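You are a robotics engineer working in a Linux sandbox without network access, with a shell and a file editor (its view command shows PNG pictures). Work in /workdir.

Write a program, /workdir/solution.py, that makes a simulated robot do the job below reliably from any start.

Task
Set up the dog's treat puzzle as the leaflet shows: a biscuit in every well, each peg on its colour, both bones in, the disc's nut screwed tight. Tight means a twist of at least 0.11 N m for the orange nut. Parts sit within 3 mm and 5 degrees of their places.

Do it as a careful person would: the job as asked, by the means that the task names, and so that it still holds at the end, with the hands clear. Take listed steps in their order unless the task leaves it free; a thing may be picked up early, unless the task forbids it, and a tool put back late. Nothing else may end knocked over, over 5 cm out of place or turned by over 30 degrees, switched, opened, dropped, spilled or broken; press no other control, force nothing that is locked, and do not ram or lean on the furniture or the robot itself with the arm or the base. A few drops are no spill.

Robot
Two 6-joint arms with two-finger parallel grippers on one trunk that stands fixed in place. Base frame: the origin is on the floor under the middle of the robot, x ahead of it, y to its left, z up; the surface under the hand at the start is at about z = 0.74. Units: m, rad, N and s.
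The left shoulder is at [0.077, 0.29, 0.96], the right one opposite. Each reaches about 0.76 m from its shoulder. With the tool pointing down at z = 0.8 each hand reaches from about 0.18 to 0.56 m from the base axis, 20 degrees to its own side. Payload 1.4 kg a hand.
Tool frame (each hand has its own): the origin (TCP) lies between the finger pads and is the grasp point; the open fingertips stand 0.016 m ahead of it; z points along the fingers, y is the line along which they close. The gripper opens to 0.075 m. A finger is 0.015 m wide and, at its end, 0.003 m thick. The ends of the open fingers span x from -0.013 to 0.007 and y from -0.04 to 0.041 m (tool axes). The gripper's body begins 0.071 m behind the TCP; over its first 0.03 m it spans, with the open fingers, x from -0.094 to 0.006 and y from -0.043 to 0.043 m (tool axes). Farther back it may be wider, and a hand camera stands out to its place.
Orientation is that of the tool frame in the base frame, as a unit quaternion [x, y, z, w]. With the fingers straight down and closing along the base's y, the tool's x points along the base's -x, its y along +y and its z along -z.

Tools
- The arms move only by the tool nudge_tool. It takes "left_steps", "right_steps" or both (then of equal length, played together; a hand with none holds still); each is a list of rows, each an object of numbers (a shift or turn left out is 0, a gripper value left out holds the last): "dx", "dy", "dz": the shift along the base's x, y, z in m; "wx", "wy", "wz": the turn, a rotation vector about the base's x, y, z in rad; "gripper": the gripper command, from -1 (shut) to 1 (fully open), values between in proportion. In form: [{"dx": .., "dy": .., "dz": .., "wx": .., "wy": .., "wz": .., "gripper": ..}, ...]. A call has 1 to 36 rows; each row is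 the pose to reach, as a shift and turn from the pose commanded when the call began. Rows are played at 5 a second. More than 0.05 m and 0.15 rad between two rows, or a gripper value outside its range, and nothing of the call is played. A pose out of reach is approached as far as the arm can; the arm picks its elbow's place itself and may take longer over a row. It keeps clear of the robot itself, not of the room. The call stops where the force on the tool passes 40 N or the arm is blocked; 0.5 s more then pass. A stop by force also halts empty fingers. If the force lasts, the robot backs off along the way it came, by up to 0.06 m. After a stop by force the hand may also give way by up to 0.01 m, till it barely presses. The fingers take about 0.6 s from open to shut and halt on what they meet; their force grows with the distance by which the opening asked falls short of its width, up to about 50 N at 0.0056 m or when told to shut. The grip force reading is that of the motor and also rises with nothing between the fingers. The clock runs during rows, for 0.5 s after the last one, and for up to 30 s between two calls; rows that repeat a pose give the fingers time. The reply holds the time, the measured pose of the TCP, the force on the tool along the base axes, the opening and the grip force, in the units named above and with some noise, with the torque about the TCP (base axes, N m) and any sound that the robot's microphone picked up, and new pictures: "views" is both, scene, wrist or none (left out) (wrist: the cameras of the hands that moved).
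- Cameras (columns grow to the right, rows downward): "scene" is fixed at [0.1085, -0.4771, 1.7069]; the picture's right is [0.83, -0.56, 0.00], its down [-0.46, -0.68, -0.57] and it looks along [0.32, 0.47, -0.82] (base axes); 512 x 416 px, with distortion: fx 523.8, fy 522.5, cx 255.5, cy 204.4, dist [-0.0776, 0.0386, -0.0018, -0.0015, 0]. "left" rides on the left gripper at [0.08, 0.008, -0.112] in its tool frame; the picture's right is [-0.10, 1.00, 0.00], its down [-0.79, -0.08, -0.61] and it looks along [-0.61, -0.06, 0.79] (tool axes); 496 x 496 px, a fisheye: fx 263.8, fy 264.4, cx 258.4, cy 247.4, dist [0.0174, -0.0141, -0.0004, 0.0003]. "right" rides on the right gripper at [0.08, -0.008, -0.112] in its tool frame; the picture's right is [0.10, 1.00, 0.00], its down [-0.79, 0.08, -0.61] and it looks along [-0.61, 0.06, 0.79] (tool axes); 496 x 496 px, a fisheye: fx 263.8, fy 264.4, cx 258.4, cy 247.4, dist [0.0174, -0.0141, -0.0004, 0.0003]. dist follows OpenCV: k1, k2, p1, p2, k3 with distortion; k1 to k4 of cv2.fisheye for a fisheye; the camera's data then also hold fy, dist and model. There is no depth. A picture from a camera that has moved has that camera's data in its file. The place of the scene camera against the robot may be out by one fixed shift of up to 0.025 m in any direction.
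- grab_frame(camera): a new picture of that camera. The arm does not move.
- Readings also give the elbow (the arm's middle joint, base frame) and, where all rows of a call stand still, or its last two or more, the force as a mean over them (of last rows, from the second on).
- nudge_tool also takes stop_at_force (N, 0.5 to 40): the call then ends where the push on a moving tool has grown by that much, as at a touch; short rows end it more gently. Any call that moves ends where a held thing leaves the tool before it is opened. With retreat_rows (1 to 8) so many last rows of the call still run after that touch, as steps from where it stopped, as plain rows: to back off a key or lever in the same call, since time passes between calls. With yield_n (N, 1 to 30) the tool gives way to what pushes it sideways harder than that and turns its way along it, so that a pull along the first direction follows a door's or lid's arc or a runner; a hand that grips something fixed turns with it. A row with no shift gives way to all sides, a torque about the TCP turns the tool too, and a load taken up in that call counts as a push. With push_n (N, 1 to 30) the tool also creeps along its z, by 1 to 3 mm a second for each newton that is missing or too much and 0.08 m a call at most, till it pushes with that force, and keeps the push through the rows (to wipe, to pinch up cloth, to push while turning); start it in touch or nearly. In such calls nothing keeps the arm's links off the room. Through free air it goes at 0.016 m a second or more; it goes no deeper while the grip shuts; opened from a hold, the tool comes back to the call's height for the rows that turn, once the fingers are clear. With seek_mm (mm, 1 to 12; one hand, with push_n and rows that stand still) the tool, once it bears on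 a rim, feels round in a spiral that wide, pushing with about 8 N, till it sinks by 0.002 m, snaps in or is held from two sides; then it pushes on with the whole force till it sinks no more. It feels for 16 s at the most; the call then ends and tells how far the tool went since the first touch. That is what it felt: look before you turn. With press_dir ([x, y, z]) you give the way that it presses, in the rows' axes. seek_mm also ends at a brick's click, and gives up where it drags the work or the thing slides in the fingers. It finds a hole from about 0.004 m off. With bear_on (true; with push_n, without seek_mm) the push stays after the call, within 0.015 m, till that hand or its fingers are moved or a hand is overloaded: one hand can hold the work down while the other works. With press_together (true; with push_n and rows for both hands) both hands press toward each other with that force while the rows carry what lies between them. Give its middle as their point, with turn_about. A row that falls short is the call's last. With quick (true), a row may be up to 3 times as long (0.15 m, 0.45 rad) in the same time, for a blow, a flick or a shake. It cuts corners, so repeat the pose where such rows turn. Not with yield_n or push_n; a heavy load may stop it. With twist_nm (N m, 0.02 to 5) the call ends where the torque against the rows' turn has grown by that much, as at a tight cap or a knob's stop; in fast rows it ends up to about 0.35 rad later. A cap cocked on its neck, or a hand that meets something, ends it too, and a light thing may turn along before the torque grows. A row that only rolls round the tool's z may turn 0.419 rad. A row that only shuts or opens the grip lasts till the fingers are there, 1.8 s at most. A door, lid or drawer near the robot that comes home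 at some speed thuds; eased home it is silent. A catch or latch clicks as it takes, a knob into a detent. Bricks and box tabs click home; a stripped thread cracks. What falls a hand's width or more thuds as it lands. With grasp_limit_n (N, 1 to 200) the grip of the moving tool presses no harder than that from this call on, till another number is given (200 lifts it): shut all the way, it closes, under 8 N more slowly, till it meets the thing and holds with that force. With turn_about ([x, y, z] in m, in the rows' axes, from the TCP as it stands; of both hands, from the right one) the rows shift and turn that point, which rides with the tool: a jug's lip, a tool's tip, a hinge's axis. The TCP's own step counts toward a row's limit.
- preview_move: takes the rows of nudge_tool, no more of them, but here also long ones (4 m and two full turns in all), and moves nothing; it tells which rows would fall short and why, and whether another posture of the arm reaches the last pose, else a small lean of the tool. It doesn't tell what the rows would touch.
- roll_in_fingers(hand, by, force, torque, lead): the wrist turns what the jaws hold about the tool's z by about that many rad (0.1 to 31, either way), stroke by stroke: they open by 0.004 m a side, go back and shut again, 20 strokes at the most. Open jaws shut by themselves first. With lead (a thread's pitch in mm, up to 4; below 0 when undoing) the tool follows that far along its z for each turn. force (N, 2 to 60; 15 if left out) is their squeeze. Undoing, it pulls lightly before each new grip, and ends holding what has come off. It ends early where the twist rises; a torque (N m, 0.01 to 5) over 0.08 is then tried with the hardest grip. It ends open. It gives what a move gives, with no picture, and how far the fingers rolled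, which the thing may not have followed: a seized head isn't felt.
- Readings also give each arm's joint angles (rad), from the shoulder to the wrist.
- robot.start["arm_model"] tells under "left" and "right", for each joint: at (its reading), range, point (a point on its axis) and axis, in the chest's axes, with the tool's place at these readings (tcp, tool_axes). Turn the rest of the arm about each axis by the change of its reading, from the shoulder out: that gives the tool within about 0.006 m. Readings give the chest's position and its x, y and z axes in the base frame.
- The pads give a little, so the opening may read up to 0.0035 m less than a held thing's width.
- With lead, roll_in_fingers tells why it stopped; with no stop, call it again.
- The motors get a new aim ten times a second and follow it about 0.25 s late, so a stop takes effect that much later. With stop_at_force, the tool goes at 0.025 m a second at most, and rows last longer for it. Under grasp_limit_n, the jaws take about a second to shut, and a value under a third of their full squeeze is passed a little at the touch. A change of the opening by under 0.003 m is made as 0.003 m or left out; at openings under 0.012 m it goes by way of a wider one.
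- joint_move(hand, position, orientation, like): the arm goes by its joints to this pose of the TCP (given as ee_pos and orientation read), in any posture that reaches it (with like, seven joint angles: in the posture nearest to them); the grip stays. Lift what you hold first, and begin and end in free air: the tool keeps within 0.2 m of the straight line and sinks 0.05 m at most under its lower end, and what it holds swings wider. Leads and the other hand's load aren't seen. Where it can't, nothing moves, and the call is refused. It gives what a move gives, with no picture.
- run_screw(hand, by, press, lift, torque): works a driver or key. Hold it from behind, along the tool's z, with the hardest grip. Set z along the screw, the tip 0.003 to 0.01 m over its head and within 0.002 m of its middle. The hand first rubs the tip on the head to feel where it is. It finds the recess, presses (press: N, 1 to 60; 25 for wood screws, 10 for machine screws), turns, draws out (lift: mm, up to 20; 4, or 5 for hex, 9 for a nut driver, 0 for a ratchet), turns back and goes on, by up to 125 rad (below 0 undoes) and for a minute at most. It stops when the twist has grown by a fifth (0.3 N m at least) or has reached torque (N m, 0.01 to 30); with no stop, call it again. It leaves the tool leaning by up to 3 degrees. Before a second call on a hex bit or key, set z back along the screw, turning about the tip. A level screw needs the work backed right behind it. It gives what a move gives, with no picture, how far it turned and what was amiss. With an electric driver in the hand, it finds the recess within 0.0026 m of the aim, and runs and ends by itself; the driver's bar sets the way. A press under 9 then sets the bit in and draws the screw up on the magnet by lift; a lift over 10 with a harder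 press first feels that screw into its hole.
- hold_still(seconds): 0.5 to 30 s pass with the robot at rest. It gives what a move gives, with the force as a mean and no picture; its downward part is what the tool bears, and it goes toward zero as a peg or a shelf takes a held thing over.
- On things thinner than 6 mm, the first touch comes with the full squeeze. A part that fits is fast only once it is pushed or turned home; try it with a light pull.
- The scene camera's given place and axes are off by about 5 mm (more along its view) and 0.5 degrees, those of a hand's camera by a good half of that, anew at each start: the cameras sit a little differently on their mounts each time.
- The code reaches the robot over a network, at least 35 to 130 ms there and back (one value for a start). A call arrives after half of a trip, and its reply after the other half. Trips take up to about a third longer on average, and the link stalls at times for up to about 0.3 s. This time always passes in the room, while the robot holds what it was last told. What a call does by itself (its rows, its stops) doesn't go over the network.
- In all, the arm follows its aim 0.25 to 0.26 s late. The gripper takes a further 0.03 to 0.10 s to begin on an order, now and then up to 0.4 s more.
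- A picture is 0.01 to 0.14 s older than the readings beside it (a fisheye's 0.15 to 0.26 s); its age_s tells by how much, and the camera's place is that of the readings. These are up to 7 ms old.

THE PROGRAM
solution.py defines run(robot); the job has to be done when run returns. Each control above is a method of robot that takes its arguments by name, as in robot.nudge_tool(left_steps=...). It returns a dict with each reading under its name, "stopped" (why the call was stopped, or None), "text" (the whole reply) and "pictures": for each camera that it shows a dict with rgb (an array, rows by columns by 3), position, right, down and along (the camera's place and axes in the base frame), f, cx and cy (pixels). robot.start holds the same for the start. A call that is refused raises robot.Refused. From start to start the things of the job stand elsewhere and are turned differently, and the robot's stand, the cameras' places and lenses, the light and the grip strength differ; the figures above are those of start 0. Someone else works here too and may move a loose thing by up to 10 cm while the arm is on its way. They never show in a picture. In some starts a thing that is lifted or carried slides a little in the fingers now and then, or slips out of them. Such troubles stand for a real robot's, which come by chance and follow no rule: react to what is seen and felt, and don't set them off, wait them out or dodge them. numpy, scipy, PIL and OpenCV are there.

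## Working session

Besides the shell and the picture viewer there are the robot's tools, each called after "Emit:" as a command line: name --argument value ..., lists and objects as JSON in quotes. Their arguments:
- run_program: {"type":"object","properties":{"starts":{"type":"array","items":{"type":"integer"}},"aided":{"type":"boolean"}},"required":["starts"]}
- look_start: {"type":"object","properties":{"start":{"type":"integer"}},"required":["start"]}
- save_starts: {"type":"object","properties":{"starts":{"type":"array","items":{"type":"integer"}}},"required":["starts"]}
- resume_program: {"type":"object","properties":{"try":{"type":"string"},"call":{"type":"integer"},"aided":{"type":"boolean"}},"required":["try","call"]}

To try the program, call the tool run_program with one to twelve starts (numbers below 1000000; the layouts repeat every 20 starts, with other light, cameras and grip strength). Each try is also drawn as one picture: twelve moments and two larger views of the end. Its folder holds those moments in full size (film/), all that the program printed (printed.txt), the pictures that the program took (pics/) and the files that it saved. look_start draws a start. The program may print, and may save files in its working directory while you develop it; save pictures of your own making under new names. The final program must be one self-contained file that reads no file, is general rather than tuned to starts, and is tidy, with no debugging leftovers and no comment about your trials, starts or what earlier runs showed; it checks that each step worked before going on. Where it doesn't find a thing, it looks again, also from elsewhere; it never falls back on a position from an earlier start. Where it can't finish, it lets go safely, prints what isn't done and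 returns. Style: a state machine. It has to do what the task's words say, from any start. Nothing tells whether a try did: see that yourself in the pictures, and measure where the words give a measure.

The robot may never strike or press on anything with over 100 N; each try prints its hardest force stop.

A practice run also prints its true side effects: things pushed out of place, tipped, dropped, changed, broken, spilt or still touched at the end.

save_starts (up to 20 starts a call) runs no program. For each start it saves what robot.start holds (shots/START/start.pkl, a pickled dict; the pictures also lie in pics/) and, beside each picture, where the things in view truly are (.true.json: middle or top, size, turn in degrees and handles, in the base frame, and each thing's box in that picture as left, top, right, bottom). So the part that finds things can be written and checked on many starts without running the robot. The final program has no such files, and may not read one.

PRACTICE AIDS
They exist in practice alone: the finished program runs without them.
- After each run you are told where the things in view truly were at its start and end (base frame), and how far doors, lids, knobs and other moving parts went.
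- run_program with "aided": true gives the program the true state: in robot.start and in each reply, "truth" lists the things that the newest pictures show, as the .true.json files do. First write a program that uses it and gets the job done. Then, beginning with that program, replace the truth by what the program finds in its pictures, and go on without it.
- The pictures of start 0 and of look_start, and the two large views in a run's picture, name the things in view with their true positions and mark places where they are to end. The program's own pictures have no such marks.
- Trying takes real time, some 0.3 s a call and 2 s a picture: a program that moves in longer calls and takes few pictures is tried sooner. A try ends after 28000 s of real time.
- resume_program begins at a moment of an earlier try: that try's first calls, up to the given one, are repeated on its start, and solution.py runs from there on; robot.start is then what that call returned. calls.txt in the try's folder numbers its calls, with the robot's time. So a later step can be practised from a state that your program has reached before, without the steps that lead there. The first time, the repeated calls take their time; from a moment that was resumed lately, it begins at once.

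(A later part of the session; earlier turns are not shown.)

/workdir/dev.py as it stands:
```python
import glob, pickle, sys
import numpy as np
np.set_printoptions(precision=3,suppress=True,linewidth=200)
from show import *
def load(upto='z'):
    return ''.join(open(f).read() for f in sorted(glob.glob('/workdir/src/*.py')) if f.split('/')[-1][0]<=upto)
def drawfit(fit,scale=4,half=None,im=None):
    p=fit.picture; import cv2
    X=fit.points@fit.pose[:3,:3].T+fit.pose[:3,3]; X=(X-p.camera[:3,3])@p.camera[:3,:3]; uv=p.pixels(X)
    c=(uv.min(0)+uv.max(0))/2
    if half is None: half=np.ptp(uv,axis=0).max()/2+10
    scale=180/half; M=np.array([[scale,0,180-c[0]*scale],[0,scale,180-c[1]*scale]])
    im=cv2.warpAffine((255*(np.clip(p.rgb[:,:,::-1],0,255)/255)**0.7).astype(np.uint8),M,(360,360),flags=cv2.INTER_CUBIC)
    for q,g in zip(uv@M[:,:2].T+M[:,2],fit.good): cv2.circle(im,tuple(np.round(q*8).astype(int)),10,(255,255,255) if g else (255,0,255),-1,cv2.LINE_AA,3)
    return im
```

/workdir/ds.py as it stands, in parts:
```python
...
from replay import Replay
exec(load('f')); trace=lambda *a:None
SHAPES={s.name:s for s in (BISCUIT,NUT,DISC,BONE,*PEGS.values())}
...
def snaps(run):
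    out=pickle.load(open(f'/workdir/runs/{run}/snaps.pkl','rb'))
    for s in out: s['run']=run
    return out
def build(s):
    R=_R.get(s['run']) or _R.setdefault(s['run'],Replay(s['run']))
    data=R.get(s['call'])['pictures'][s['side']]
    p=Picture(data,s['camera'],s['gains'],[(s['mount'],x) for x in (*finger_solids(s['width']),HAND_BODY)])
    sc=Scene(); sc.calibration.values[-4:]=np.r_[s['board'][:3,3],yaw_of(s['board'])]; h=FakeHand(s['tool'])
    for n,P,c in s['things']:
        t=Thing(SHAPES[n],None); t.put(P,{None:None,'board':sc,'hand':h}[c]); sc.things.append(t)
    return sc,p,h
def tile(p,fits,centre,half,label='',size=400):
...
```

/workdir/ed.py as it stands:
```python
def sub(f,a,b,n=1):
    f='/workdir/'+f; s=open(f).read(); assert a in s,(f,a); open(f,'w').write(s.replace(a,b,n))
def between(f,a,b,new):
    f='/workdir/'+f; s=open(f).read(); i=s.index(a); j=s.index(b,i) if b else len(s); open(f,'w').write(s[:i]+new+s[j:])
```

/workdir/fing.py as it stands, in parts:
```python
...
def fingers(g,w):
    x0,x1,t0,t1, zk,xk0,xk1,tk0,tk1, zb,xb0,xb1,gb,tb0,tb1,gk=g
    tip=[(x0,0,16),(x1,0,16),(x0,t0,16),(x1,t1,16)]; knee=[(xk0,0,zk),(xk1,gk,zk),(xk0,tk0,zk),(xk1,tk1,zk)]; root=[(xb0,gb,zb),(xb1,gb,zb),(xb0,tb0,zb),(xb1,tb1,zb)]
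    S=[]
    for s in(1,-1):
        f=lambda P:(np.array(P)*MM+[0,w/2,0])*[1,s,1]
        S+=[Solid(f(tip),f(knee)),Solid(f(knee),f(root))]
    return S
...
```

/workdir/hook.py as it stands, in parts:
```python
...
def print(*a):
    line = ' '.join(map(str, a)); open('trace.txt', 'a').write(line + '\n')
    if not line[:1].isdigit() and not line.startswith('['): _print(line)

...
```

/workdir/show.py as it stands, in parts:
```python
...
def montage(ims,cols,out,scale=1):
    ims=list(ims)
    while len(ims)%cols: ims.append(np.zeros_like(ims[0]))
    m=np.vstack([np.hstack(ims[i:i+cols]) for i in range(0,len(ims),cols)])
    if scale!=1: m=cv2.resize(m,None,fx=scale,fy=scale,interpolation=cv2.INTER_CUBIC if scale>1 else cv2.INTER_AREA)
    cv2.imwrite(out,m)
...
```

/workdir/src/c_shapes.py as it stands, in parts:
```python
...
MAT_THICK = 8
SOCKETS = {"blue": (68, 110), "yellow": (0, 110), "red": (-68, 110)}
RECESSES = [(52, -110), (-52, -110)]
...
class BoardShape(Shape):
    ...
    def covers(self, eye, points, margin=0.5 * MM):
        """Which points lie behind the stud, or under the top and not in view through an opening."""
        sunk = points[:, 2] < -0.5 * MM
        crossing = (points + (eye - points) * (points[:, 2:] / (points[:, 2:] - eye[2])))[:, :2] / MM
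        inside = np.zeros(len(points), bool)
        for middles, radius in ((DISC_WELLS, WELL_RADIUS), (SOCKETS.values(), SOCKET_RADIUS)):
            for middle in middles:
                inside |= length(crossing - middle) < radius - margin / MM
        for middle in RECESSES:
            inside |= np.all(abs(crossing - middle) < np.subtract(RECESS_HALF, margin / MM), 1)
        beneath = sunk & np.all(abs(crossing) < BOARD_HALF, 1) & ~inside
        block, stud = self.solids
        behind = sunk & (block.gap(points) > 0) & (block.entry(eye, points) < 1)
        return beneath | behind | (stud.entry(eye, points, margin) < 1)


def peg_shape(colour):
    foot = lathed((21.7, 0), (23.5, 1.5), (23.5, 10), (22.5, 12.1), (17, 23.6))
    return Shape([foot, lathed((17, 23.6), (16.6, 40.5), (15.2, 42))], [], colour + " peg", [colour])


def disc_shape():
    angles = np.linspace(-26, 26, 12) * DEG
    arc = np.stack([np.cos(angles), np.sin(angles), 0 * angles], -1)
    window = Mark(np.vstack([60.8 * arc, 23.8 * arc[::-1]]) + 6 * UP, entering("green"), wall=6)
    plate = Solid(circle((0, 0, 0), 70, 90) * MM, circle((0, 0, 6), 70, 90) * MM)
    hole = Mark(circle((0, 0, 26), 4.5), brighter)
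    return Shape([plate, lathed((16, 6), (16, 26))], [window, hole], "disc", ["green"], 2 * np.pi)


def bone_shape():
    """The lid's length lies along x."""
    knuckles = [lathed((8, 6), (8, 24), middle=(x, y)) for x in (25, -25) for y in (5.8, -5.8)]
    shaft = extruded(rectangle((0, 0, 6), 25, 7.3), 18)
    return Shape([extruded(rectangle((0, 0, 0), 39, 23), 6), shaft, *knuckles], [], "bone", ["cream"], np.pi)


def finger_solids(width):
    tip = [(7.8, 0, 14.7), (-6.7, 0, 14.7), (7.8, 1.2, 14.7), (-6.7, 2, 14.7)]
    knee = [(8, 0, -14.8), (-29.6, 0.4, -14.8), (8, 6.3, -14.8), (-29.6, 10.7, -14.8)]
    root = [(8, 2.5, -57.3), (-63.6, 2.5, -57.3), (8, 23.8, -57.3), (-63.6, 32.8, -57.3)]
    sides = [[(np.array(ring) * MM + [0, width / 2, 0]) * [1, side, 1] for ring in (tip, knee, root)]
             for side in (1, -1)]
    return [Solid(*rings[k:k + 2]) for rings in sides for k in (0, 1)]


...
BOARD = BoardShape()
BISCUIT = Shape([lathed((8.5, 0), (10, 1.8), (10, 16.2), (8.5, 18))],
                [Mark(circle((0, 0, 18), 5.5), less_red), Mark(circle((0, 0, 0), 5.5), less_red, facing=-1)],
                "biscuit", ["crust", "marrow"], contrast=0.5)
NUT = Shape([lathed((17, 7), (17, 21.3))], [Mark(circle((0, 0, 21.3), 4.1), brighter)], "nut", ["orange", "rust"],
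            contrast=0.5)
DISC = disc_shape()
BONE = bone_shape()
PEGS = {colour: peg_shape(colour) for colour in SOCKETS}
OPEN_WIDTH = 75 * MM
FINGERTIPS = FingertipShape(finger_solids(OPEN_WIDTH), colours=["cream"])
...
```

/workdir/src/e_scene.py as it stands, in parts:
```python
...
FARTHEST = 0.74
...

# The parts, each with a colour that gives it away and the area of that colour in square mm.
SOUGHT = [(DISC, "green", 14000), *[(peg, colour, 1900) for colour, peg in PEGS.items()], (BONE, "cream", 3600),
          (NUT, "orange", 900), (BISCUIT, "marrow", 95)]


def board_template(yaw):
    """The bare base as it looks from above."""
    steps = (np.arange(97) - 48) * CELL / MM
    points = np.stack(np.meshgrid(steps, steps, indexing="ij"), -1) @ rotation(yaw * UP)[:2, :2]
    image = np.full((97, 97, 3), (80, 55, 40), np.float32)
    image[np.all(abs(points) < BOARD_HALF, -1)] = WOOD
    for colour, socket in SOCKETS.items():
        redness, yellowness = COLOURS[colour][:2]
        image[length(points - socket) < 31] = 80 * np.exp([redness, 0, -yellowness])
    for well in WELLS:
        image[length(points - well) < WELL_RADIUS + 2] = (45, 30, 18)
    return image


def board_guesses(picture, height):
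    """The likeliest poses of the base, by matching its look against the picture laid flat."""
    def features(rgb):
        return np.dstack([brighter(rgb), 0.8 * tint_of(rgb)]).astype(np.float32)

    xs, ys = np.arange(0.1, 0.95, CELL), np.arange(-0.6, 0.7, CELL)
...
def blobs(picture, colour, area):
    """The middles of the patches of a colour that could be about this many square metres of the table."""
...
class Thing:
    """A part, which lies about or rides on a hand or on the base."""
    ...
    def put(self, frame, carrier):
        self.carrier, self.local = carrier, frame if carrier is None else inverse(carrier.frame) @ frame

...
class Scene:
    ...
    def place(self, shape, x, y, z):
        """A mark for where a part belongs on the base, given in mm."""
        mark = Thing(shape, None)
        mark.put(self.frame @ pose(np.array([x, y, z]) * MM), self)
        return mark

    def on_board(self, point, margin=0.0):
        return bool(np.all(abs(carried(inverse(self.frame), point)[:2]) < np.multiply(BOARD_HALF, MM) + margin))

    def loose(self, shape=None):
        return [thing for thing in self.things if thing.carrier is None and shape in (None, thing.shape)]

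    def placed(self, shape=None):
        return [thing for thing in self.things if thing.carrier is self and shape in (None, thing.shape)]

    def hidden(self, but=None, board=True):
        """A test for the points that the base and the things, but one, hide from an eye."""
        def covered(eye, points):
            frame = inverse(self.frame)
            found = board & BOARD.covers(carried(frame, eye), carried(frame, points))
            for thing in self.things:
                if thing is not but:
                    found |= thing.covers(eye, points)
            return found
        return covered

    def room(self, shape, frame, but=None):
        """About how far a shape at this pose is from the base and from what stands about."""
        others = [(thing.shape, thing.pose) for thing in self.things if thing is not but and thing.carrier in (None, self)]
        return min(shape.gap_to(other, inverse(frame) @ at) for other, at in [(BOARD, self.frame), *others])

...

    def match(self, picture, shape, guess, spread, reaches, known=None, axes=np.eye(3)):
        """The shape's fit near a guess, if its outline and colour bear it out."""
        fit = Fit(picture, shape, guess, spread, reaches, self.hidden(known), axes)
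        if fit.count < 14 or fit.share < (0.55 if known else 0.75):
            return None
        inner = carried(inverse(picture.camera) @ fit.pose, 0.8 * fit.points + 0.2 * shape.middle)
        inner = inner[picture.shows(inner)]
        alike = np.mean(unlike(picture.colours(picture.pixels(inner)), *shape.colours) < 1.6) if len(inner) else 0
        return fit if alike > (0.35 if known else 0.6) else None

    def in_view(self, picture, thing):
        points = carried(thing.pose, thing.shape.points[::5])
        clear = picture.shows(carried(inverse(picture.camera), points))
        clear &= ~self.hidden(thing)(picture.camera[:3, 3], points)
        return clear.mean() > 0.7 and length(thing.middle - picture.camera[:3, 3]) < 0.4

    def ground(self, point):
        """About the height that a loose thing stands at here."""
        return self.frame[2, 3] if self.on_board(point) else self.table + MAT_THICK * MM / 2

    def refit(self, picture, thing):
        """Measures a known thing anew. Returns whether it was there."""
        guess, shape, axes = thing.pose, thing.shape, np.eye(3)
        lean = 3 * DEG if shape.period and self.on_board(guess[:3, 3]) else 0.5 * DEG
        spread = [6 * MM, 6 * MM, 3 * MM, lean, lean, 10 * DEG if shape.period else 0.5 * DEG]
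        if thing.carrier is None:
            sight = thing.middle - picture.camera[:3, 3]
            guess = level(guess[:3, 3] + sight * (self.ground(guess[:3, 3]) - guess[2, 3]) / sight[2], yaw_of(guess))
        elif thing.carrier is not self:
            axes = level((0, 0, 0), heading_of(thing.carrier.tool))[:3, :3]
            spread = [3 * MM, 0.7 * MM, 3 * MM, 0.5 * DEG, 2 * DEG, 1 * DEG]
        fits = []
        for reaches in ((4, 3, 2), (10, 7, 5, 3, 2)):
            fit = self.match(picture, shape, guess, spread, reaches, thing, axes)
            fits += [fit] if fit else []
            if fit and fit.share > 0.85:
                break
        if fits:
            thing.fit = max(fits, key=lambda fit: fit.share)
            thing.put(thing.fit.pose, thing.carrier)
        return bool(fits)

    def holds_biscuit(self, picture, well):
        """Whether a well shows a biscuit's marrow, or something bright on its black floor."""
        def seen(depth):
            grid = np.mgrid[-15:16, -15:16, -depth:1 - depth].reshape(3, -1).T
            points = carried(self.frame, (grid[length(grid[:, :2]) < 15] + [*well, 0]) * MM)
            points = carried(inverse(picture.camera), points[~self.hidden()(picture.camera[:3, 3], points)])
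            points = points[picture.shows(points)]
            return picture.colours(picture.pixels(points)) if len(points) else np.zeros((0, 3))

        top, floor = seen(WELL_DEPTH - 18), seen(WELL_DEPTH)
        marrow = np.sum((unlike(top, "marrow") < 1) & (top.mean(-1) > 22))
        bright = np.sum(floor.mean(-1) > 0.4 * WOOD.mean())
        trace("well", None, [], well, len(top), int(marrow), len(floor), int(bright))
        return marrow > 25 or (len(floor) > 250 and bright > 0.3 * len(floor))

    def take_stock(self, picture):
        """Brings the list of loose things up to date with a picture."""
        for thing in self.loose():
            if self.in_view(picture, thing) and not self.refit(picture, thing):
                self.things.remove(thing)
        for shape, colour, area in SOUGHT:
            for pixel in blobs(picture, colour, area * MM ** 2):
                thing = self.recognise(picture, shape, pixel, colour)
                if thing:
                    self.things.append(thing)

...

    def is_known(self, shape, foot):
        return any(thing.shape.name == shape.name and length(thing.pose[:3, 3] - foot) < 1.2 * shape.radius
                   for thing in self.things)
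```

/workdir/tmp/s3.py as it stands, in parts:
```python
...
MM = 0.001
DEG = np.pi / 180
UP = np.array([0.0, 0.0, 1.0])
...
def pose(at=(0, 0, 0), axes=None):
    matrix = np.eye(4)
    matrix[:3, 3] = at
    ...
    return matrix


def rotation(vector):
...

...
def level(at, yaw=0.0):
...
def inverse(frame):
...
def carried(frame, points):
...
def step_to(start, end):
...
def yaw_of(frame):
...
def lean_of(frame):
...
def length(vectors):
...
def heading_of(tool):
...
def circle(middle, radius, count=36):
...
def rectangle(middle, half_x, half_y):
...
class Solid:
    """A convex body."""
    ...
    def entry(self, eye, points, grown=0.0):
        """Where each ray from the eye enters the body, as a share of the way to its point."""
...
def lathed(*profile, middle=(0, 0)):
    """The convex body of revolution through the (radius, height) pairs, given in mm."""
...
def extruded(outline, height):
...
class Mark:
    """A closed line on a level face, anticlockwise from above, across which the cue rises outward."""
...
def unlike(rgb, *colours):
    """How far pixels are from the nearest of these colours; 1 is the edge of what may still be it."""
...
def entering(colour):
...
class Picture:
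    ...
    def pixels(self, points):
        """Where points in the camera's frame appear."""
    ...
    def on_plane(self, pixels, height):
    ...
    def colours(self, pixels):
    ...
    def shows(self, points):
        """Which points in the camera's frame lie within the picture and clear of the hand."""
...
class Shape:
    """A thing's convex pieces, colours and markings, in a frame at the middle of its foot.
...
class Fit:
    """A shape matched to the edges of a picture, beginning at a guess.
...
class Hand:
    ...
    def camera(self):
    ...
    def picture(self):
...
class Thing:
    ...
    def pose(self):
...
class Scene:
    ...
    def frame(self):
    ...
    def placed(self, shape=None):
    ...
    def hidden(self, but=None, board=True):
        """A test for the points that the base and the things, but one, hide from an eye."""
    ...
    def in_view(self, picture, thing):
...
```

View /workdir/tmp/a.png

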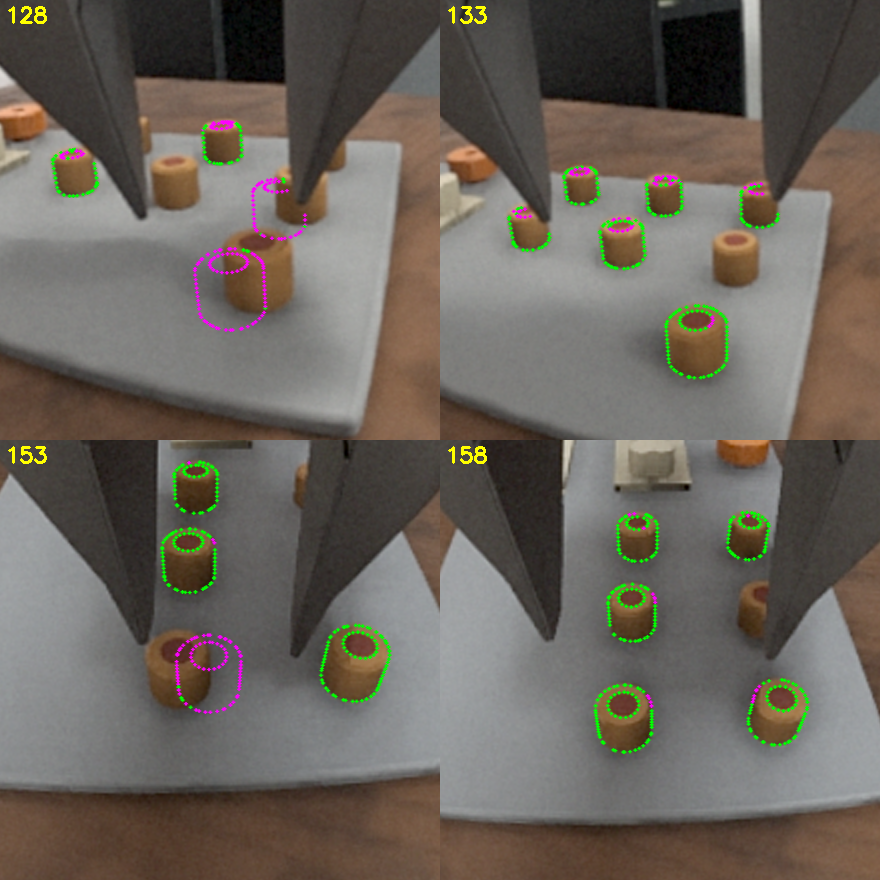

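```bash
cd /workdir && python3 - <<'E'
from ed import *
between('src/c_shapes.py','def peg_shape','def disc_shape','''def peg_shape(colour):
    foot = lathed((21.2, 0), (23.3, 1.5), (23.6, 12), (22, 14.3), (17.4, 22))
    return Shape([foot, lathed((17.4, 22), (16.7, 40.3), (15, 42))], [], colour + " peg", [colour])


''')
E
cat > u8.py <<'E'
from ds import *
ims=[]
for run,true in (('020_start3',-94),('020_start4',-93),('020_start5',-94),('020_start6',-92)):
  S=snaps(run); out=[]
  for s in S:
    for r in s['refits']:
        if r['name']=='disc' and r['seen'] and r['by']=='close_in' and r['carrier'] is None: out.append(f"mat {yaw_of(r['pose'])/DEG:.1f}")
  for s in S[::-1]:
    if s['call']>600 and any(n=='disc' and c=='board' for n,_,c in s['things']) and len(out)<16:
        sc,p,h=build(s); t=sc.placed(DISC)[0]
        if not sc.in_view(p,t): continue
        f=Fit(p,DISC,t.pose,[1*MM]*3+[0.3*DEG,0.3*DEG,5*DEG],(4,3,2),sc.hidden(t)); out.append(f"{s['side'][0]}{(yaw_of(f.pose))/DEG-true:.1f}({f.share:.2f})")
        if run=='020_start4' and len(ims)<6 and len(out)%2: ims.append(tile(p,[f],carried(t.pose,[0.03,0,0]),75,s['call'],420))
  print(run,yaw_of(S[-1]['board'])/DEG,out)
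montage(ims,3,'tmp/a.png')
E
python3 u8.py
```

```text
020_start3 -0.3959614014555125 ['mat -134.9', 'mat -171.5', 'r3.5(0.79)', 'r3.5(0.84)', 'r2.3(0.89)', 'r-1.6(0.83)', 'r2.5(0.86)', 'l2.4(0.93)', 'l0.9(0.91)', 'l3.3(0.81)', 'l2.5(0.79)', 'l2.5(0.77)', 'l2.4(0.78)', 'l2.4(0.76)', 'l2.5(0.77)', 'l2.5(0.78)']
020_start4 0.10796585695710319 ['mat -134.2', 'mat -134.2', 'r3.7(0.76)', 'r3.6(0.81)', 'r2.7(0.86)', 'l4.0(0.80)', 'l4.3(0.85)', 'l3.5(0.79)', 'l3.4(0.76)', 'l3.4(0.76)', 'l3.4(0.79)']
020_start5 -0.1616081360603583 ['mat -134.7', 'mat -134.6', 'mat -129.9', 'r3.2(0.74)', 'r3.6(0.83)', 'l3.0(0.96)']
020_start6 0.0843683059797547 ['mat -134.3', 'r1.1(0.86)', 'r2.6(0.76)', 'r3.8(0.73)', 'r3.3(0.81)', 'r3.5(0.83)', 'r2.8(0.87)', 'r-0.1(0.84)', 'r2.9(0.86)', 'r2.9(0.89)', 'l4.4(0.83)', 'l4.7(0.83)', 'l3.5(0.80)', 'l3.4(0.82)']
```

View /workdir/tmp/a.png

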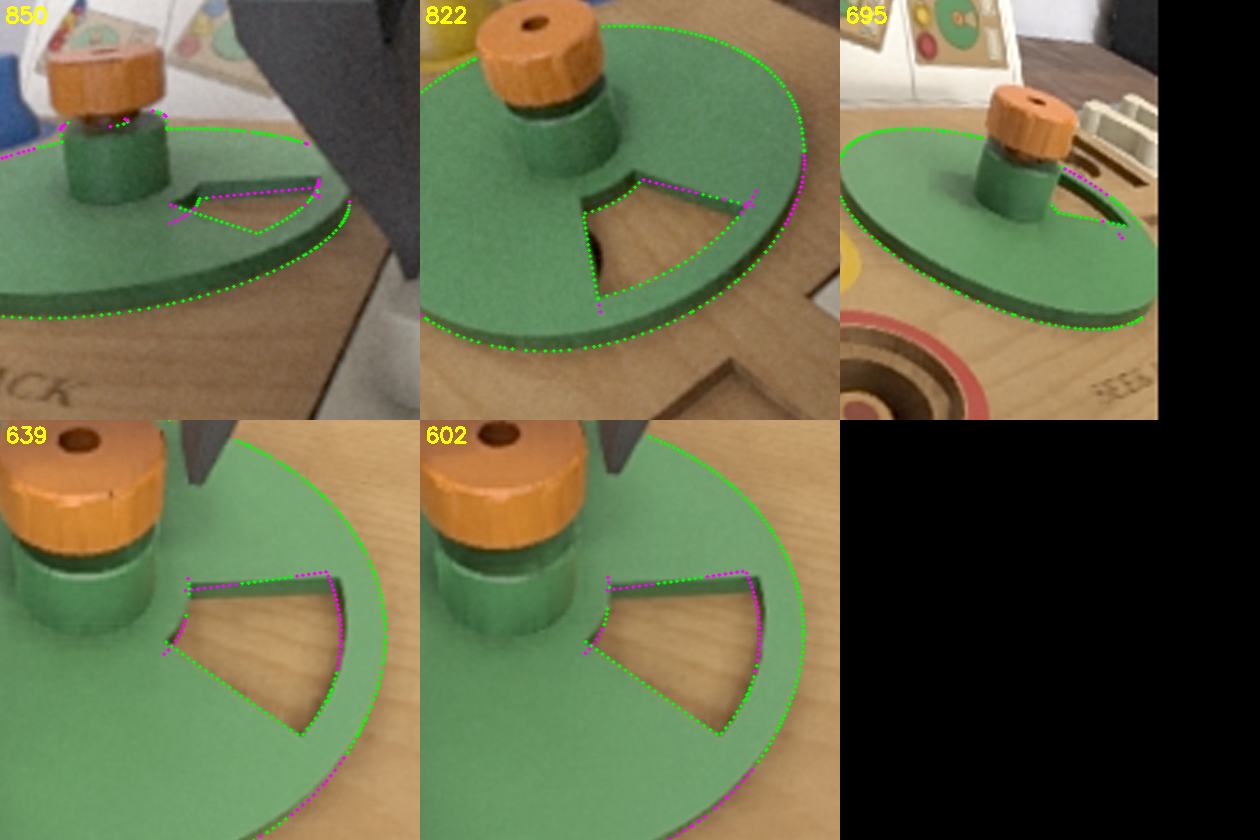

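```bash
cd /workdir && cat > u9.py <<'E'
from ds import *
data=[]
for run,true in (('020_start3',-94),('020_start4',-93),('020_start5',-94),('020_start6',-92)):
  n=0
  for s in snaps(run)[::-1]:
    if s['call']>600 and any(n=='disc' and c=='board' for n,_,c in s['things']) and n<9:
        sc,p,h=build(s); t=sc.placed(DISC)[0]
        if sc.in_view(p,t): data.append((sc,p,t,true)); n+=1
def shape(half,r1,r2,R,hub):
    angles = np.linspace(-half, half, 12) * DEG
    arc = np.stack([np.cos(angles), np.sin(angles), 0 * angles], -1)
    window = Mark(np.vstack([r2 * arc, r1 * arc[::-1]]) + 6 * UP, entering("green"), wall=6)
    plate = Solid(circle((0, 0, 0), R, 90) * MM, circle((0, 0, 6), R, 90) * MM)
    return Shape([plate, lathed((hub, 6), (hub, 26))], [window], "disc", ["green"], 2 * np.pi)
for v in [(26,23.8,60.8,70,16),(24,23.8,60.8,70,16),(23,23.8,60.8,70,16),(22.5,23.8,60.8,70,16),(22,23.8,60.8,70,16),(22.5,23,60.8,70,16),(22.5,24.5,60.8,70,16),(22.5,23.8,61.5,70,16),(22.5,23.8,60,70,16),(22.5,23.8,60.8,70.4,16),(22.5,23.8,60.8,69.6,16)]:
    D=shape(*v); a=[]
    for sc,p,t,true in data:
        f=Fit(p,D,t.pose,[1*MM]*3+[0.3*DEG,0.3*DEG,5*DEG],(8,5,3,2),sc.hidden(t)); a.append([yaw_of(f.pose)/DEG-true,f.share,(f.pose[2,3]-sc.frame[2,3])/MM])
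    a=np.array(a); print(v,np.median(a,0),a.mean(0),a.std(0))
E
python3 u9.py
```

```text
(26, 23.8, 60.8, 70, 16) [3.242 0.836 0.07 ] [ 2.748  0.83  -0.031] [1.394 0.056 0.34 ]
(24, 23.8, 60.8, 70, 16) [1.065 0.864 0.116] [0.766 0.846 0.037] [1.022 0.057 0.408]
(23, 23.8, 60.8, 70, 16) [0.07  0.87  0.027] [ 0.062  0.873 -0.004] [0.841 0.049 0.419]
(22.5, 23.8, 60.8, 70, 16) [-0.041  0.859 -0.106] [-0.147  0.866 -0.138] [0.805 0.047 0.309]
(22, 23.8, 60.8, 70, 16) [-0.318  0.866 -0.274] [-0.391  0.864 -0.258] [0.78  0.044 0.242]
(22.5, 23, 60.8, 70, 16) [ 0.051  0.858 -0.025] [-0.196  0.861 -0.103] [0.844 0.043 0.315]
(22.5, 24.5, 60.8, 70, 16) [-0.039  0.859 -0.273] [-0.082  0.865 -0.22 ] [0.739 0.046 0.289]
(22.5, 23.8, 61.5, 70, 16) [-0.164  0.867  0.189] [-0.238  0.865 -0.013] [0.851 0.051 0.383]
(22.5, 23.8, 60, 70, 16) [ 0.025  0.858 -0.245] [-0.119  0.855 -0.196] [0.931 0.055 0.32 ]
(22.5, 23.8, 60.8, 70.4, 16) [-0.009  0.906 -0.543] [-0.473  0.904 -0.579] [1.236 0.073 0.181]
(22.5, 23.8, 60.8, 69.6, 16) [-0.132  0.861  0.658] [-0.048  0.861  0.411] [0.927 0.039 0.536]
```

```bash
cd /workdir && mkdir -p bak && cp -r src bak/src_020 && python3 - <<'E'
from ed import *
# ---- shapes
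sub('src/c_shapes.py','np.linspace(-26, 26, 12)','np.linspace(-22.8, 22.8, 12)')
sub('src/c_shapes.py','circle((0, 0, 0), 70, 90) * MM, circle((0, 0, 6), 70, 90) * MM','circle((0, 0, 0), 70.2, 90) * MM, circle((0, 0, 6), 70.2, 90) * MM')
between('src/c_shapes.py','def bone_shape','def finger_solids','''def bone_shape(sunk=0.0):
    """The lid's length lies along x. So much of its thickness may be out of sight in a recess."""
    lid = extruded(rectangle((0, 0, sunk), 39, 23), 6 - sunk)
    shaft = extruded(rectangle((0, 0, 6), 25, 7.3), 18)
    knuckles = [lathed((8, 6), (8, 24), middle=(x, y)) for x in (25, -25) for y in (5.8, -5.8)]
    return Shape([lid, shaft, *knuckles], [], "bone", ["cream"], np.pi)


class LyingShape(Shape):
    """A round thing on its side, with its top toward x."""

    def __init__(self, upright):
        self.upright = upright
        self.frame = pose((-upright.height / 2, 0, upright.radius), rotation([0, np.pi / 2, 0]))
        solids = [Solid(carried(self.frame, solid.points)) for solid in upright.solids]
        super().__init__(solids, [], upright.name, upright.colours, 2 * np.pi, upright.contrast)

    def lines(self, eye, spacing):
        for line, cue in self.upright.lines(carried(inverse(self.frame), eye), spacing):
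            line = line @ self.frame[:3, :3].T
            line[0] += self.frame[:3, 3]
            yield line, cue


''')
sub('src/c_shapes.py','''NUT = Shape(''','''LYING_BISCUIT = LyingShape(BISCUIT)
NUT = Shape(''')
sub('src/c_shapes.py','''BONE = bone_shape()
''','''BONE = bone_shape()
SEATED_BONE = bone_shape(sunk=5.8)
''')
sub('src/c_shapes.py','''        return beneath | behind | (stud.entry(eye, points, margin) < 1)
''','''        return beneath | behind | (stud.entry(eye, points, margin) < 1)

    def camouflages(self, eye, points, colour):
        """Which points of a thing of this colour are seen against the ring of the same colour."""
        if colour not in SOCKETS:
            return False
        return abs(length(self.crossing(eye, points) - SOCKETS[colour]) - 27.8) < 5

    @staticmethod
    def crossing(eye, points):
        """Where the lines of sight meet the plane of the top, in mm."""
        return (points + (eye - points) * (points[:, 2:] / (points[:, 2:] - eye[2])))[:, :2] / MM
''')
sub('src/c_shapes.py','''        crossing = (points + (eye - points) * (points[:, 2:] / (points[:, 2:] - eye[2])))[:, :2] / MM
        inside''','''        crossing = self.crossing(eye, points)
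        inside''')

# ---- scene
between('src/e_scene.py','# The parts, each with','def board_template','''# The parts, each with a colour that gives it away and the area of that colour in square mm.
SOUGHT = [(DISC, "green", 14000), *[(peg, colour, 1900) for colour, peg in PEGS.items()], (BONE, "cream", 3600),
          (NUT, "orange", 900), (BISCUIT, "marrow", 95)]


def spread_of(across, upright, lean, turn):
    """How far a pose may be off, from mm and degrees."""
    return np.array([across * MM, across * MM, upright * MM, lean * DEG, lean * DEG, turn * DEG])


def postures(shape, fallen):
    """The ways that a part may lie: its shape and axes then, and where the middle of its telltale colour is."""
    def turned(shape, spot, lean=0.0, step=20):
        ways = np.arange(0, 360, 60) * DEG if lean else [0]
        return [(shape, rotation(lean * np.array([np.cos(way), np.sin(way), 0])) @ rotation(yaw * UP), np.array(spot))
                for way in ways for yaw in np.arange(0, shape.period or 1 * DEG, step * DEG)]

    if shape is BISCUIT:
        return turned(BISCUIT, (0, 0, BISCUIT.height)) + fallen * turned(LYING_BISCUIT, (9 * MM, 0, 10 * MM), step=30)
    spot = (0, 0, 0.6 * shape.height)
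    return turned(shape, spot) + fallen * turned(shape, spot, lean=15 * DEG, step=45)


''')
between('src/e_scene.py','    def loose(self','    def placed(','''    def loose(self, shape=None):
        return [thing for thing in self.things if thing.carrier is None and (not shape or thing.shape.name == shape.name)]

''')
between('src/e_scene.py','    def hidden(self','    def room(','''    def hidden(self, but=None, board=True):
        """A test for the points that the base and the things, but one, hide from an eye."""
        def covered(eye, points):
            found = np.zeros(len(points), bool)
            if board:
                local = carried(inverse(self.frame), eye), carried(inverse(self.frame), points)
                found |= BOARD.covers(*local) | BOARD.camouflages(*local, but and but.shape.colours[0])
            for thing in self.things:
                if thing is not but:
                    found |= thing.covers(eye, points)
            return found
        return covered

''')
between('src/e_scene.py','    def match(self','    def in_view(','''    def match(self, picture, shape, guess, spread, reaches, known=None):
        """The shape's fit near a guess, if its outline and colour bear it out."""
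        fit = Fit(picture, shape, guess, spread, reaches, self.hidden(known))
        if fit.count < 14 or fit.share < (0.55 if known else 0.75):
            return None
        inner = carried(inverse(picture.camera) @ fit.pose, 0.8 * fit.points + 0.2 * shape.middle)
        inner = inner[picture.shows(inner)]
        alike = np.mean(unlike(picture.colours(picture.pixels(inner)), *shape.colours) < 1.6) if len(inner) else 0
        return fit if alike > (0.25 if known else 0.6) else None

''')
between('src/e_scene.py','    def refit(self','    def holds_biscuit(','''    def refit(self, picture, thing):
        """Measures a thing anew that lies about or sits on the stud. Returns whether it was there."""
        guess, turn = thing.pose, 10 if thing.shape.period else 0.5
        flat = level(guess[:3, 3], yaw_of(guess))
        if thing.carrier is None:
            sight = thing.middle - picture.camera[:3, 3]
            flat[:3, 3] += sight * (self.ground(guess[:3, 3]) - guess[2, 3]) / sight[2]
        trials = [(flat, spread_of(6, 3, 0.5, turn), reaches, 0.0) for reaches in ((4, 3, 2), (10, 7, 5, 3, 2))]
        trials += [(guess, spread_of(6, 6, 6, turn), (8, 6, 4, 3, 2), 0.15)] * (thing.shape.name != "biscuit")
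        best, merit = None, 0.0
        for start, spread, reaches, doubt in trials:
            fit = self.match(picture, thing.shape, start, spread, reaches, thing) if merit < 0.85 else None
            if fit and fit.share - doubt > merit:
                best, merit = fit, fit.share - doubt
        if best:
            thing.put(best.pose, thing.carrier)
            thing.fit = best
        return bool(best)

    def refit_load(self, picture, thing):
        """Follows a thing in the fingers. It is taken to have slid only where the picture shows that clearly."""
        axes = rotation(heading_of(thing.carrier.tool) * UP)
        steady, slid = (Fit(picture, thing.shape, thing.pose, spread, reaches, self.hidden(thing), axes)
                        for spread, reaches in (([0.7 * MM, 0.3 * MM, 0.7 * MM, 0.3 * DEG, 0.6 * DEG, 0.5 * DEG], (3, 2)),
                                                ([4 * MM, 0.7 * MM, 4 * MM, 0.5 * DEG, 4 * DEG, 1 * DEG], (12, 8, 5, 3, 2))))
        fit = slid if slid.share > steady.share + 0.12 and slid.count > steady.count else steady
        trace("fits", thing, [], round(steady.share, 2), steady.count, round(slid.share, 2), slid.count)
        if fit.share > 0.6 and fit.count > 20:
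            thing.put(fit.pose, thing.carrier)

    def sits(self, picture, thing, goal):
        """Whether a part's outline is seen just where it is when the part is in its place."""
        shape = SEATED_BONE if thing.shape is BONE else thing.shape
        spread, reaches = (spread_of(0.5, 0.3, 0.2, 10), (8, 5, 3, 2)) if shape is DISC else (spread_of(0.5, 0.3, 0.2, 1), (3, 2))
        fit = self.match(picture, shape, level(goal.pose[:3, 3], yaw_of(thing.pose)), spread, reaches, thing)
        miss = fit and step_to(goal.pose, fit.pose)
        trace("sits", thing, miss if fit else [], fit and (round(fit.share, 2), fit.count))
        if not fit or fit.share < 0.78 or length(miss[:2]) > 2.2 * MM or miss[2] > 1.3 * MM or lean_of(fit.pose) > 2 * DEG:
            return False
        thing.put(fit.pose, self)
        return True

''')
between('src/e_scene.py','    def take_stock(self','    def is_known(','''    def take_stock(self, picture, fallen=None):
        """Brings the list of loose things up to date with a picture. Parts of the fallen kind may lie any way."""
        for thing in self.loose():
            if self.in_view(picture, thing) and not self.refit(picture, thing):
                self.things.remove(thing)
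        for shape, colour, area in SOUGHT:
            for pixel in blobs(picture, colour, area * MM ** 2):
                fits = [self.recognise(picture, pixel, *posture) for posture in postures(shape, shape is fallen)]
                fit = max(filter(None, fits), key=lambda fit: fit.count * fit.share, default=None)
                if fit and not self.is_known(shape, fit.pose[:3, 3]):
                    self.things.append(Thing(fit.shape, fit.pose))

    def recognise(self, picture, pixel, shape, axes, spot):
        """The fit of a new thing that has a patch of colour at this spot of its own, if there is one."""
        eye, lean = picture.camera[:3, 3], lean_of(axes)
        height = spot[2] + shape.radius * np.sin(lean)
        point = picture.on_plane(pixel, self.frame[2, 3] + height)
        if not self.on_board(point):
            point = picture.on_plane(pixel, self.table + MAT_THICK * MM / 2 + height)
        foot = point - axes @ spot
        if foot[0] > FARTHEST or self.is_known(shape, foot) or (point - foot)[:2] @ (eye - foot)[:2] < -1e-6 * (not lean) > -np.inf * (not lean):
            return None
        if not picture.shows(carried(inverse(picture.camera), [point]))[0] or self.hidden()(eye, point[None])[0]:
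            return None
        spread = spread_of(15, 10 if lean else 4, 10 if lean else 0.5, 20 if shape.period else 0.5)
        reach = np.clip(0.5 * shape.radius * picture.focal[0] / length(foot - eye), 4, 12)
        return self.match(picture, shape, pose(foot, axes), spread, (reach, reach, max(reach / 2, 3), 2))

''')
sub('src/e_scene.py','''        if foot[0] > FARTHEST or self.is_known(shape, foot) or (point - foot)[:2] @ (eye - foot)[:2] < -1e-6 * (not lean) > -np.inf * (not lean):
''','''        if foot[0] > FARTHEST or self.is_known(shape, foot) or spot[0] * axes[:, 0] @ (eye - point) < 0:
''')
E
cat > u10.py <<'E'
# seated test on true pictures and against false hypotheses; in-hand tracking
from ds import *
import collections
T=[]
def trace(*a): T.append(a)
import builtins
for run in ('020_start3','020_start4','020_start5','020_start6'):
  for s in snaps(run):
    for r in s['refits']:
        if r['by']=='sits':
            sc,p,h=build(s); t=sc.things[r['index']]; at=carried(inverse(sc.frame),t.pose[:3,3])/MM
            xy=min([(0,0),*SOCKETS.values(),*RECESSES],key=lambda q:length(at[:2]-q)); z=0 if t.shape is DISC else -6
            yaw=yaw_of(t.pose) if t.shape is not BONE else yaw_of(sc.frame); out=''
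            for d in ((0,0,0),(0,0,-3),(3,0,-4),(2,0,0),(0,3,0)):
                g=sc.place(t.shape,xy[0]+d[0],xy[1]+d[1],z+d[2]); t.put(level(g.pose[:3,3],yaw),sc); ok=sc.sits(p,t,g)
                out+=f" | {ok:d} {np.round(np.array(T[-1][2])[:3]*1000,1)} {T[-1][3]}"
            print(run[-1],s['call'],t.shape.name[:6],out)
E
sed -i 's/trace=lambda \*a:None/T=[]; trace=lambda *a:T.append(a)/' ds.py; sed -i '/^T=\[\]/d;/^def trace/d' u10.py; python3 u10.py
```

```text
3 495 disc  | 1 [ 0.3  0.6 -0.1] (0.85, 288) | 0 [0.5 0.5 1.5] (0.96, 243) | 0 [-2.1  0.3  1.7] (0.94, 234) | 1 [-1.6  0.6 -0.1] (0.88, 295) | 0 [ 0.2 -2.3  0. ] (0.87, 292)
3 742 blue p  | 1 [ 0.3 -0.1  0.1] (0.92, 36) | 0 [ 1.8 -0.4  0.7] (0.7, 26) | 1 [ 0.6 -0.8  0.4] (0.83, 38) | 1 [-1.  -0.3 -0.4] (0.95, 37) | 0 [-0.  -2.6  0.2] (0.86, 38)
3 804 yellow  | 1 [-0.6  0.2 -0.2] (1.0, 23) | 1 [ 0.8 -0.1  0.2] (0.95, 19) | 0 [-0.8 -0.4 -0.2] (0.77, 23) | 1 [-1.9  0.2 -0.5] (0.96, 22) | 0 [] None
3 807 yellow  | 0 [] None | 1 [ 0.6 -0.1  0.1] (1.0, 14) | 0 [] None | 0 [] None | 0 [] None
3 810 yellow  | 1 [-0.7 -0.4 -0.2] (1.0, 17) | 1 [ 0.6 -0.2  0.1] (1.0, 16) | 1 [-1.  -0.1 -0.2] (1.0, 17) | 1 [-1.9 -0.5 -0.5] (0.84, 16) | 0 [] None
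3 813 yellow  | 1 [-0.8 -0.  -0.1] (1.0, 17) | 1 [ 0.2 -0.8  0.2] (1.0, 20) | 0 [] None | 0 [] None | 0 [] None
3 843 red pe  | 1 [-0.1 -0.3  0. ] (1.0, 16) | 1 [ 1.2 -0.7  0.3] (1.0, 14) | 1 [-0.6 -1.  -0.1] (0.83, 24) | 1 [-1.5 -0.3 -0.3] (1.0, 16) | 0 [] None
3 885 bone  | 1 [ 0.8  0.5 -0. ] (0.97, 154) | 0 [2.2 1.4 1. ] (0.96, 147) | 1 [0.  1.9 0.8] (0.95, 148) | 1 [-0.9  0.6 -0.4] (0.98, 154) | 0 [ 1.  -2.3 -0.4] (0.99, 154)
3 888 bone  | 1 [0.8 0.6 0. ] (0.98, 133) | 0 [2.1 1.4 0.8] (0.76, 135) | 1 [-0.1  1.9  0.6] (0.94, 133) | 1 [-0.9  0.7 -0.3] (0.94, 133) | 0 [ 1.  -2.2 -0.3] (0.73, 135)
3 891 bone  | 1 [ 0.6  0.9 -0.1] (0.94, 134) | 0 [1.4 2.1 0.9] (0.92, 135) | 0 [-1.1  2.8  0.9] (0.65, 135) | 1 [-1.3  1.  -0.3] (0.95, 138) | 1 [ 0.8 -1.7 -0.5] (0.89, 127)
3 894 bone  | 1 [ 0.8  0.5 -0.1] (0.99, 144) | 0 [2.3 0.8 0.8] (0.93, 140) | 0 [0.4 0.9 0.5] (0.76, 144) | 1 [-0.9  0.6 -0.5] (0.99, 135) | 0 [ 0.9 -2.4 -0.2] (0.78, 149)
3 939 bone  | 1 [-0.6 -0.9 -0.5] (0.96, 79) | 0 [ 0.7 -0.1  0.6] (0.67, 104) | 1 [-1.4  0.4  0.4] (0.95, 101) | 1 [-1.9 -0.6 -0.9] (0.98, 81) | 0 [-0.4 -3.6 -0.8] (0.96, 109)
3 968 bone  | 1 [-1.   0.5 -0.3] (0.87, 109) | 1 [0.3 1.2 0.2] (0.9, 105) | 0 [-2.4  1.5  0.2] (0.84, 122) | 0 [-2.7  0.6 -0.6] (0.66, 109) | 0 [-0.9 -2.4 -0.6] (0.91, 106)
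4 434 disc  | 1 [ 0.1 -0.3  0.2] (0.83, 264) | 0 [ 0.4 -0.3  1.5] (0.93, 212) | 0 [-2.1 -0.6  1.6] (0.93, 210) | 0 [-1.8 -0.4  0.1] (0.78, 245) | 0 [-0.  -3.1  0.3] (0.81, 257)
4 718 blue p  | 1 [-0.1  0.2 -0.1] (1.0, 38) | 1 [ 1.7 -0.2  0.7] (1.0, 36) | 1 [ 0.3 -0.6  0.3] (0.9, 37) | 1 [-1.4  0.1 -0.6] (1.0, 38) | 0 [-0.3 -2.4  0. ] (0.98, 40)
4 747 yellow  | 1 [0.5 0.3 0.1] (0.93, 25) | 1 [ 1.6 -0.1  0.5] (0.82, 23) | 1 [ 0.  -0.5  0.2] (0.94, 33) | 1 [-0.9  0.2 -0.3] (0.93, 26) | 0 [ 0.1 -2.2  0.2] (1.0, 30)
4 784 red pe  | 1 [-0.5  0.3 -0.1] (1.0, 15) | 1 [ 0.8 -0.2  0.2] (1.0, 15) | 1 [-1.  -0.3 -0.2] (1.0, 15) | 1 [-1.9  0.2 -0.4] (1.0, 16) | 0 [-0.7 -1.8  0. ] (0.77, 17)
4 822 bone  | 1 [-0.6 -1.  -0.5] (0.97, 77) | 1 [ 0.7 -0.1  0.5] (0.97, 98) | 1 [-1.3  0.4  0.3] (0.91, 91) | 0 [-1.8 -0.6 -0.9] (0.67, 83) | 0 [-0.5 -3.7 -0.8] (0.91, 98)
4 856 bone  | 0 [ 2.6 -1.2 -0.2] (0.94, 131) | 0 [ 3.3 -0.4  0.4] (0.74, 74) | 0 [ 1.  -0.1  0.3] (0.68, 82) | 1 [ 0.8 -1.1 -0.4] (0.95, 94) | 0 [] None
4 859 bone  | 0 [ 2.2 -1.3 -0.1] (0.74, 109) | 0 [] None | 1 [ 0.6 -0.3  0.2] (0.85, 68) | 0 [ 0.3 -1.2 -0.2] (0.71, 115) | 0 [] None
4 862 bone  | 0 [ 0.9 -1.  -0.3] (0.67, 127) | 0 [ 1.4 -0.   0.2] (0.64, 82) | 0 [-1.2  0.3  0.2] (0.68, 82) | 0 [-1.  -1.  -0.4] (0.69, 87) | 0 [ 1.  -3.8 -0.7] (0.64, 116)
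5 449 disc  | 1 [ 1.  -0.3 -0.2] (0.92, 307) | 0 [ 1.2 -0.4  1.3] (0.96, 239) | 0 [-1.4 -0.6  1.6] (0.96, 237) | 1 [-0.9 -0.4 -0.3] (0.94, 312) | 0 [ 1.  -3.3 -0.1] (0.91, 302)
5 767 blue p  | 1 [-0.2  0.5 -0.2] (0.82, 27) | 1 [1.2 0.3 0.4] (0.92, 34) | 1 [-0.1 -0.2  0.1] (0.92, 36) | 1 [-1.5  0.4 -0.6] (0.82, 27) | 1 [-0.6 -1.9 -0.1] (0.85, 33)
5 770 blue p  | 0 [-0.6  0.3 -0.2] (0.61, 14) | 0 [0.4 0.4 0.1] (0.7, 16) | 1 [-0.7 -0.1 -0.2] (0.82, 23) | 0 [] None | 1 [-0.9 -1.3 -0.1] (0.81, 25)
5 952 yellow  | 1 [-0.6  0.4 -0.2] (0.89, 16) | 1 [ 0.6 -0.1  0.1] (0.88, 14) | 0 [] None | 0 [] None | 0 [] None
5 955 yellow  | 0 [] None | 0 [] None | 0 [] None | 0 [] None | 0 [] None
5 958 yellow  | 0 [] None | 0 [] None | 0 [-1.  -0.2 -0.2] (0.58, 14) | 0 [] None | 0 [] None
5 961 yellow  | 0 [] None | 1 [-0.1 -1.   0.1] (1.0, 19) | 0 [] None | 0 [] None | 0 [] None
5 991 red pe  | 1 [-0.3 -0.1 -0. ] (1.0, 16) | 1 [ 1.  -0.5  0.2] (1.0, 16) | 0 [-0.8 -0.6 -0.1] (0.69, 18) | 1 [-1.7 -0.1 -0.4] (0.94, 17) | 0 [] None
5 1018 bone  | 1 [ 0.3  0.2 -0.1] (0.96, 152) | 1 [1.7 1.1 1. ] (0.94, 146) | 1 [-0.3  1.7  0.8] (0.93, 145) | 1 [-1.4  0.4 -0.5] (0.97, 152) | 0 [ 0.5 -2.5 -0.4] (0.96, 151)
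5 1049 bone  | 1 [-0.9  0.5 -0.4] (0.93, 111) | 1 [0.3 1.3 0.2] (0.96, 112) | 0 [-2.4  1.7  0.2] (0.94, 130) | 0 [-2.6  0.6 -0.6] (0.9, 111) | 0 [-0.9 -2.3 -0.6] (0.92, 111)
5 1052 bone  | 0 [-0.9  0.5 -0.3] (0.77, 109) | 1 [0.2 1.2 0.1] (0.86, 94) | 0 [-2.4  1.6  0. ] (0.91, 117) | 0 [-2.6  0.5 -0.5] (0.69, 97) | 0 [-0.8 -2.4 -0.5] (0.94, 94)
5 1055 bone  | 1 [-0.9  0.6 -0.2] (0.95, 127) | 1 [-0.3  1.8  0.3] (0.8, 119) | 0 [-3.   2.3  0.3] (0.9, 119) | 0 [-2.7  0.7 -0.4] (0.92, 104) | 0 [-0.8 -2.1 -0.7] (0.66, 89)
6 415 disc  | 1 [ 0.6 -0.6  0.2] (0.91, 308) | 0 [ 1.  -0.7  1.7] (0.94, 237) | 0 [-1.7 -0.9  1.9] (0.94, 234) | 1 [-1.3 -0.7  0.2] (0.91, 308) | 0 [ 0.6 -3.5  0.3] (0.9, 304)
6 648 blue p  | 1 [-0.6  0.2 -0.3] (1.0, 38) | 1 [ 1.2 -0.1  0.5] (1.0, 36) | 1 [-0.1 -0.4  0.1] (0.92, 35) | 1 [-1.9  0.1 -0.7] (1.0, 37) | 0 [-0.7 -2.4 -0.1] (0.97, 35)
6 699 yellow  | 1 [ 0.  -0.4  0. ] (0.95, 21) | 1 [ 1.5 -0.6  0.4] (0.96, 25) | 1 [-0.3 -0.7  0.1] (0.91, 31) | 1 [-1.4 -0.5 -0.3] (1.0, 22) | 0 [ 0.1 -2.3  0.2] (0.61, 14)
6 782 red pe  | 1 [ 0.   0.6 -0. ] (1.0, 18) | 1 [1.3 0.2 0.3] (0.96, 22) | 1 [-0.8 -0.3 -0. ] (1.0, 29) | 1 [-1.5  0.6 -0.3] (0.92, 24) | 1 [-0.2 -1.7  0.1] (0.88, 22)
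6 820 bone  | 1 [ 0.8  0.4 -0. ] (0.96, 152) | 0 [2.2 1.2 1. ] (0.99, 149) | 1 [0.1 1.6 0.8] (0.92, 141) | 0 [-0.9  0.5 -0.3] (0.75, 153) | 0 [ 1.  -2.5 -0.3] (0.97, 150)
6 823 bone  | 1 [0.8 0.5 0. ] (0.94, 132) | 0 [2.1 1.3 0.8] (0.83, 134) | 0 [-0.   1.7  0.6] (0.76, 132) | 0 [-1.   0.6 -0.3] (0.69, 142) | 0 [ 0.9 -2.4 -0.3] (0.92, 131)
6 826 bone  | 1 [ 0.7  0.9 -0. ] (0.95, 137) | 0 [1.6 2.2 1. ] (0.85, 136) | 0 [-0.9  2.8  1. ] (0.66, 133) | 1 [-1.2  1.  -0.2] (0.97, 138) | 1 [ 0.9 -1.8 -0.5] (0.97, 134)
6 829 bone  | 1 [ 0.8  0.6 -0.1] (0.96, 140) | 0 [2.4 0.8 0.8] (0.94, 140) | 1 [0.5 0.9 0.5] (0.78, 145) | 1 [-0.8  0.7 -0.5] (0.94, 142) | 0 [ 0.9 -2.3 -0.1] (0.88, 145)
6 868 bone  | 1 [-0.2 -0.7 -0.4] (0.94, 101) | 1 [0.9 0.1 0.8] (0.97, 151) | 1 [-1.1  0.6  0.5] (0.97, 136) | 1 [-1.5 -0.4 -0.8] (0.98, 79) | 0 [ 0.1 -3.5 -0.7] (0.95, 118)
6 906 bone  | 0 [-0.6 -0.5 -0.5] (0.66, 91) | 1 [0.4 0.3 0.3] (0.93, 114) | 1 [-2.   0.8  0.1] (0.9, 121) | 0 [-2.2 -0.4 -0.8] (0.69, 94) | 0 [-0.7 -3.2 -0.7] (0.94, 76)
```

```bash
cd /workdir && cat > u11.py <<'E'
from ds import *
ims=[]
for run,calls in (('020_start4',(822,856,859,862)),('020_start6',(906,)),('020_start5',(1052,))):
  for s in snaps(run):
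    if s['call'] in calls:
        sc,p,h=build(s); r=s['refits'][0]; t=sc.things[r['index']]; at=carried(inverse(sc.frame),t.pose[:3,3])/MM
        xy=min(RECESSES,key=lambda q:length(at[:2]-q)); g=sc.place(BONE,*xy,-6).pose
        b=Fit(p,BOARD,sc.frame,[1e-6]*6,(2,),sc.hidden(board=False))
        f=Fit(p,SEATED_BONE,g,spread_of(0.5,0.3,0.2,1),(3,2),sc.hidden(t))
        print(s['call'],s['side'],s['board_fit'],round(b.share,2),(s['spread']*1000).round(1),round(f.share,2),f.swell,(step_to(g,f.pose)*1000).round(1))
        ims.append(tile(p,[b,f],t.middle,70,s['call'],430))
montage(ims,3,'tmp/a.png')
E
python3 u11.py
```

```text
822 right (0.9090909090909091, 250) 0.91 [0.2 0.2 0.2 1.  1.2 1.1] 0.95 -0.17148355436608703 [-0.6 -1.  -0.5 -1.5 -0.  -2.6]
856 right (0.6666666666666666, 204) 0.67 [0.2 0.2 0.3 1.3 1.5 1.1] 0.66 -0.46334018674020555 [ 2.6 -1.2 -0.2 -2.   3.2 -0.2]
859 right (0.6389684813753582, 223) 0.62 [0.6 0.5 0.5 1.3 1.7 1.3] 0.72 -0.3304149946223999 [ 2.2 -1.3 -0.1 -2.   1.8 -1.1]
862 right (0.8646153846153846, 281) 0.83 [0.2 0.2 0.2 1.1 1.4 0.9] 0.67 -0.2827126974927017 [ 0.9 -1.  -0.3 -0.7  0.9 -5. ]
906 right (0.767515923566879, 241) 0.79 [0.2 0.2 0.2 1.2 1.3 1.1] 0.67 -0.33187030803598483 [-0.6 -0.5 -0.5 -1.5 -0.  10.4]
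1052 right (0.8372781065088757, 283) 0.81 [0.2 0.2 0.2 1.  1.2 0.8] 0.78 -0.2755697608859696 [-0.9  0.5 -0.3 -4.2 -0.2  2.1]
```

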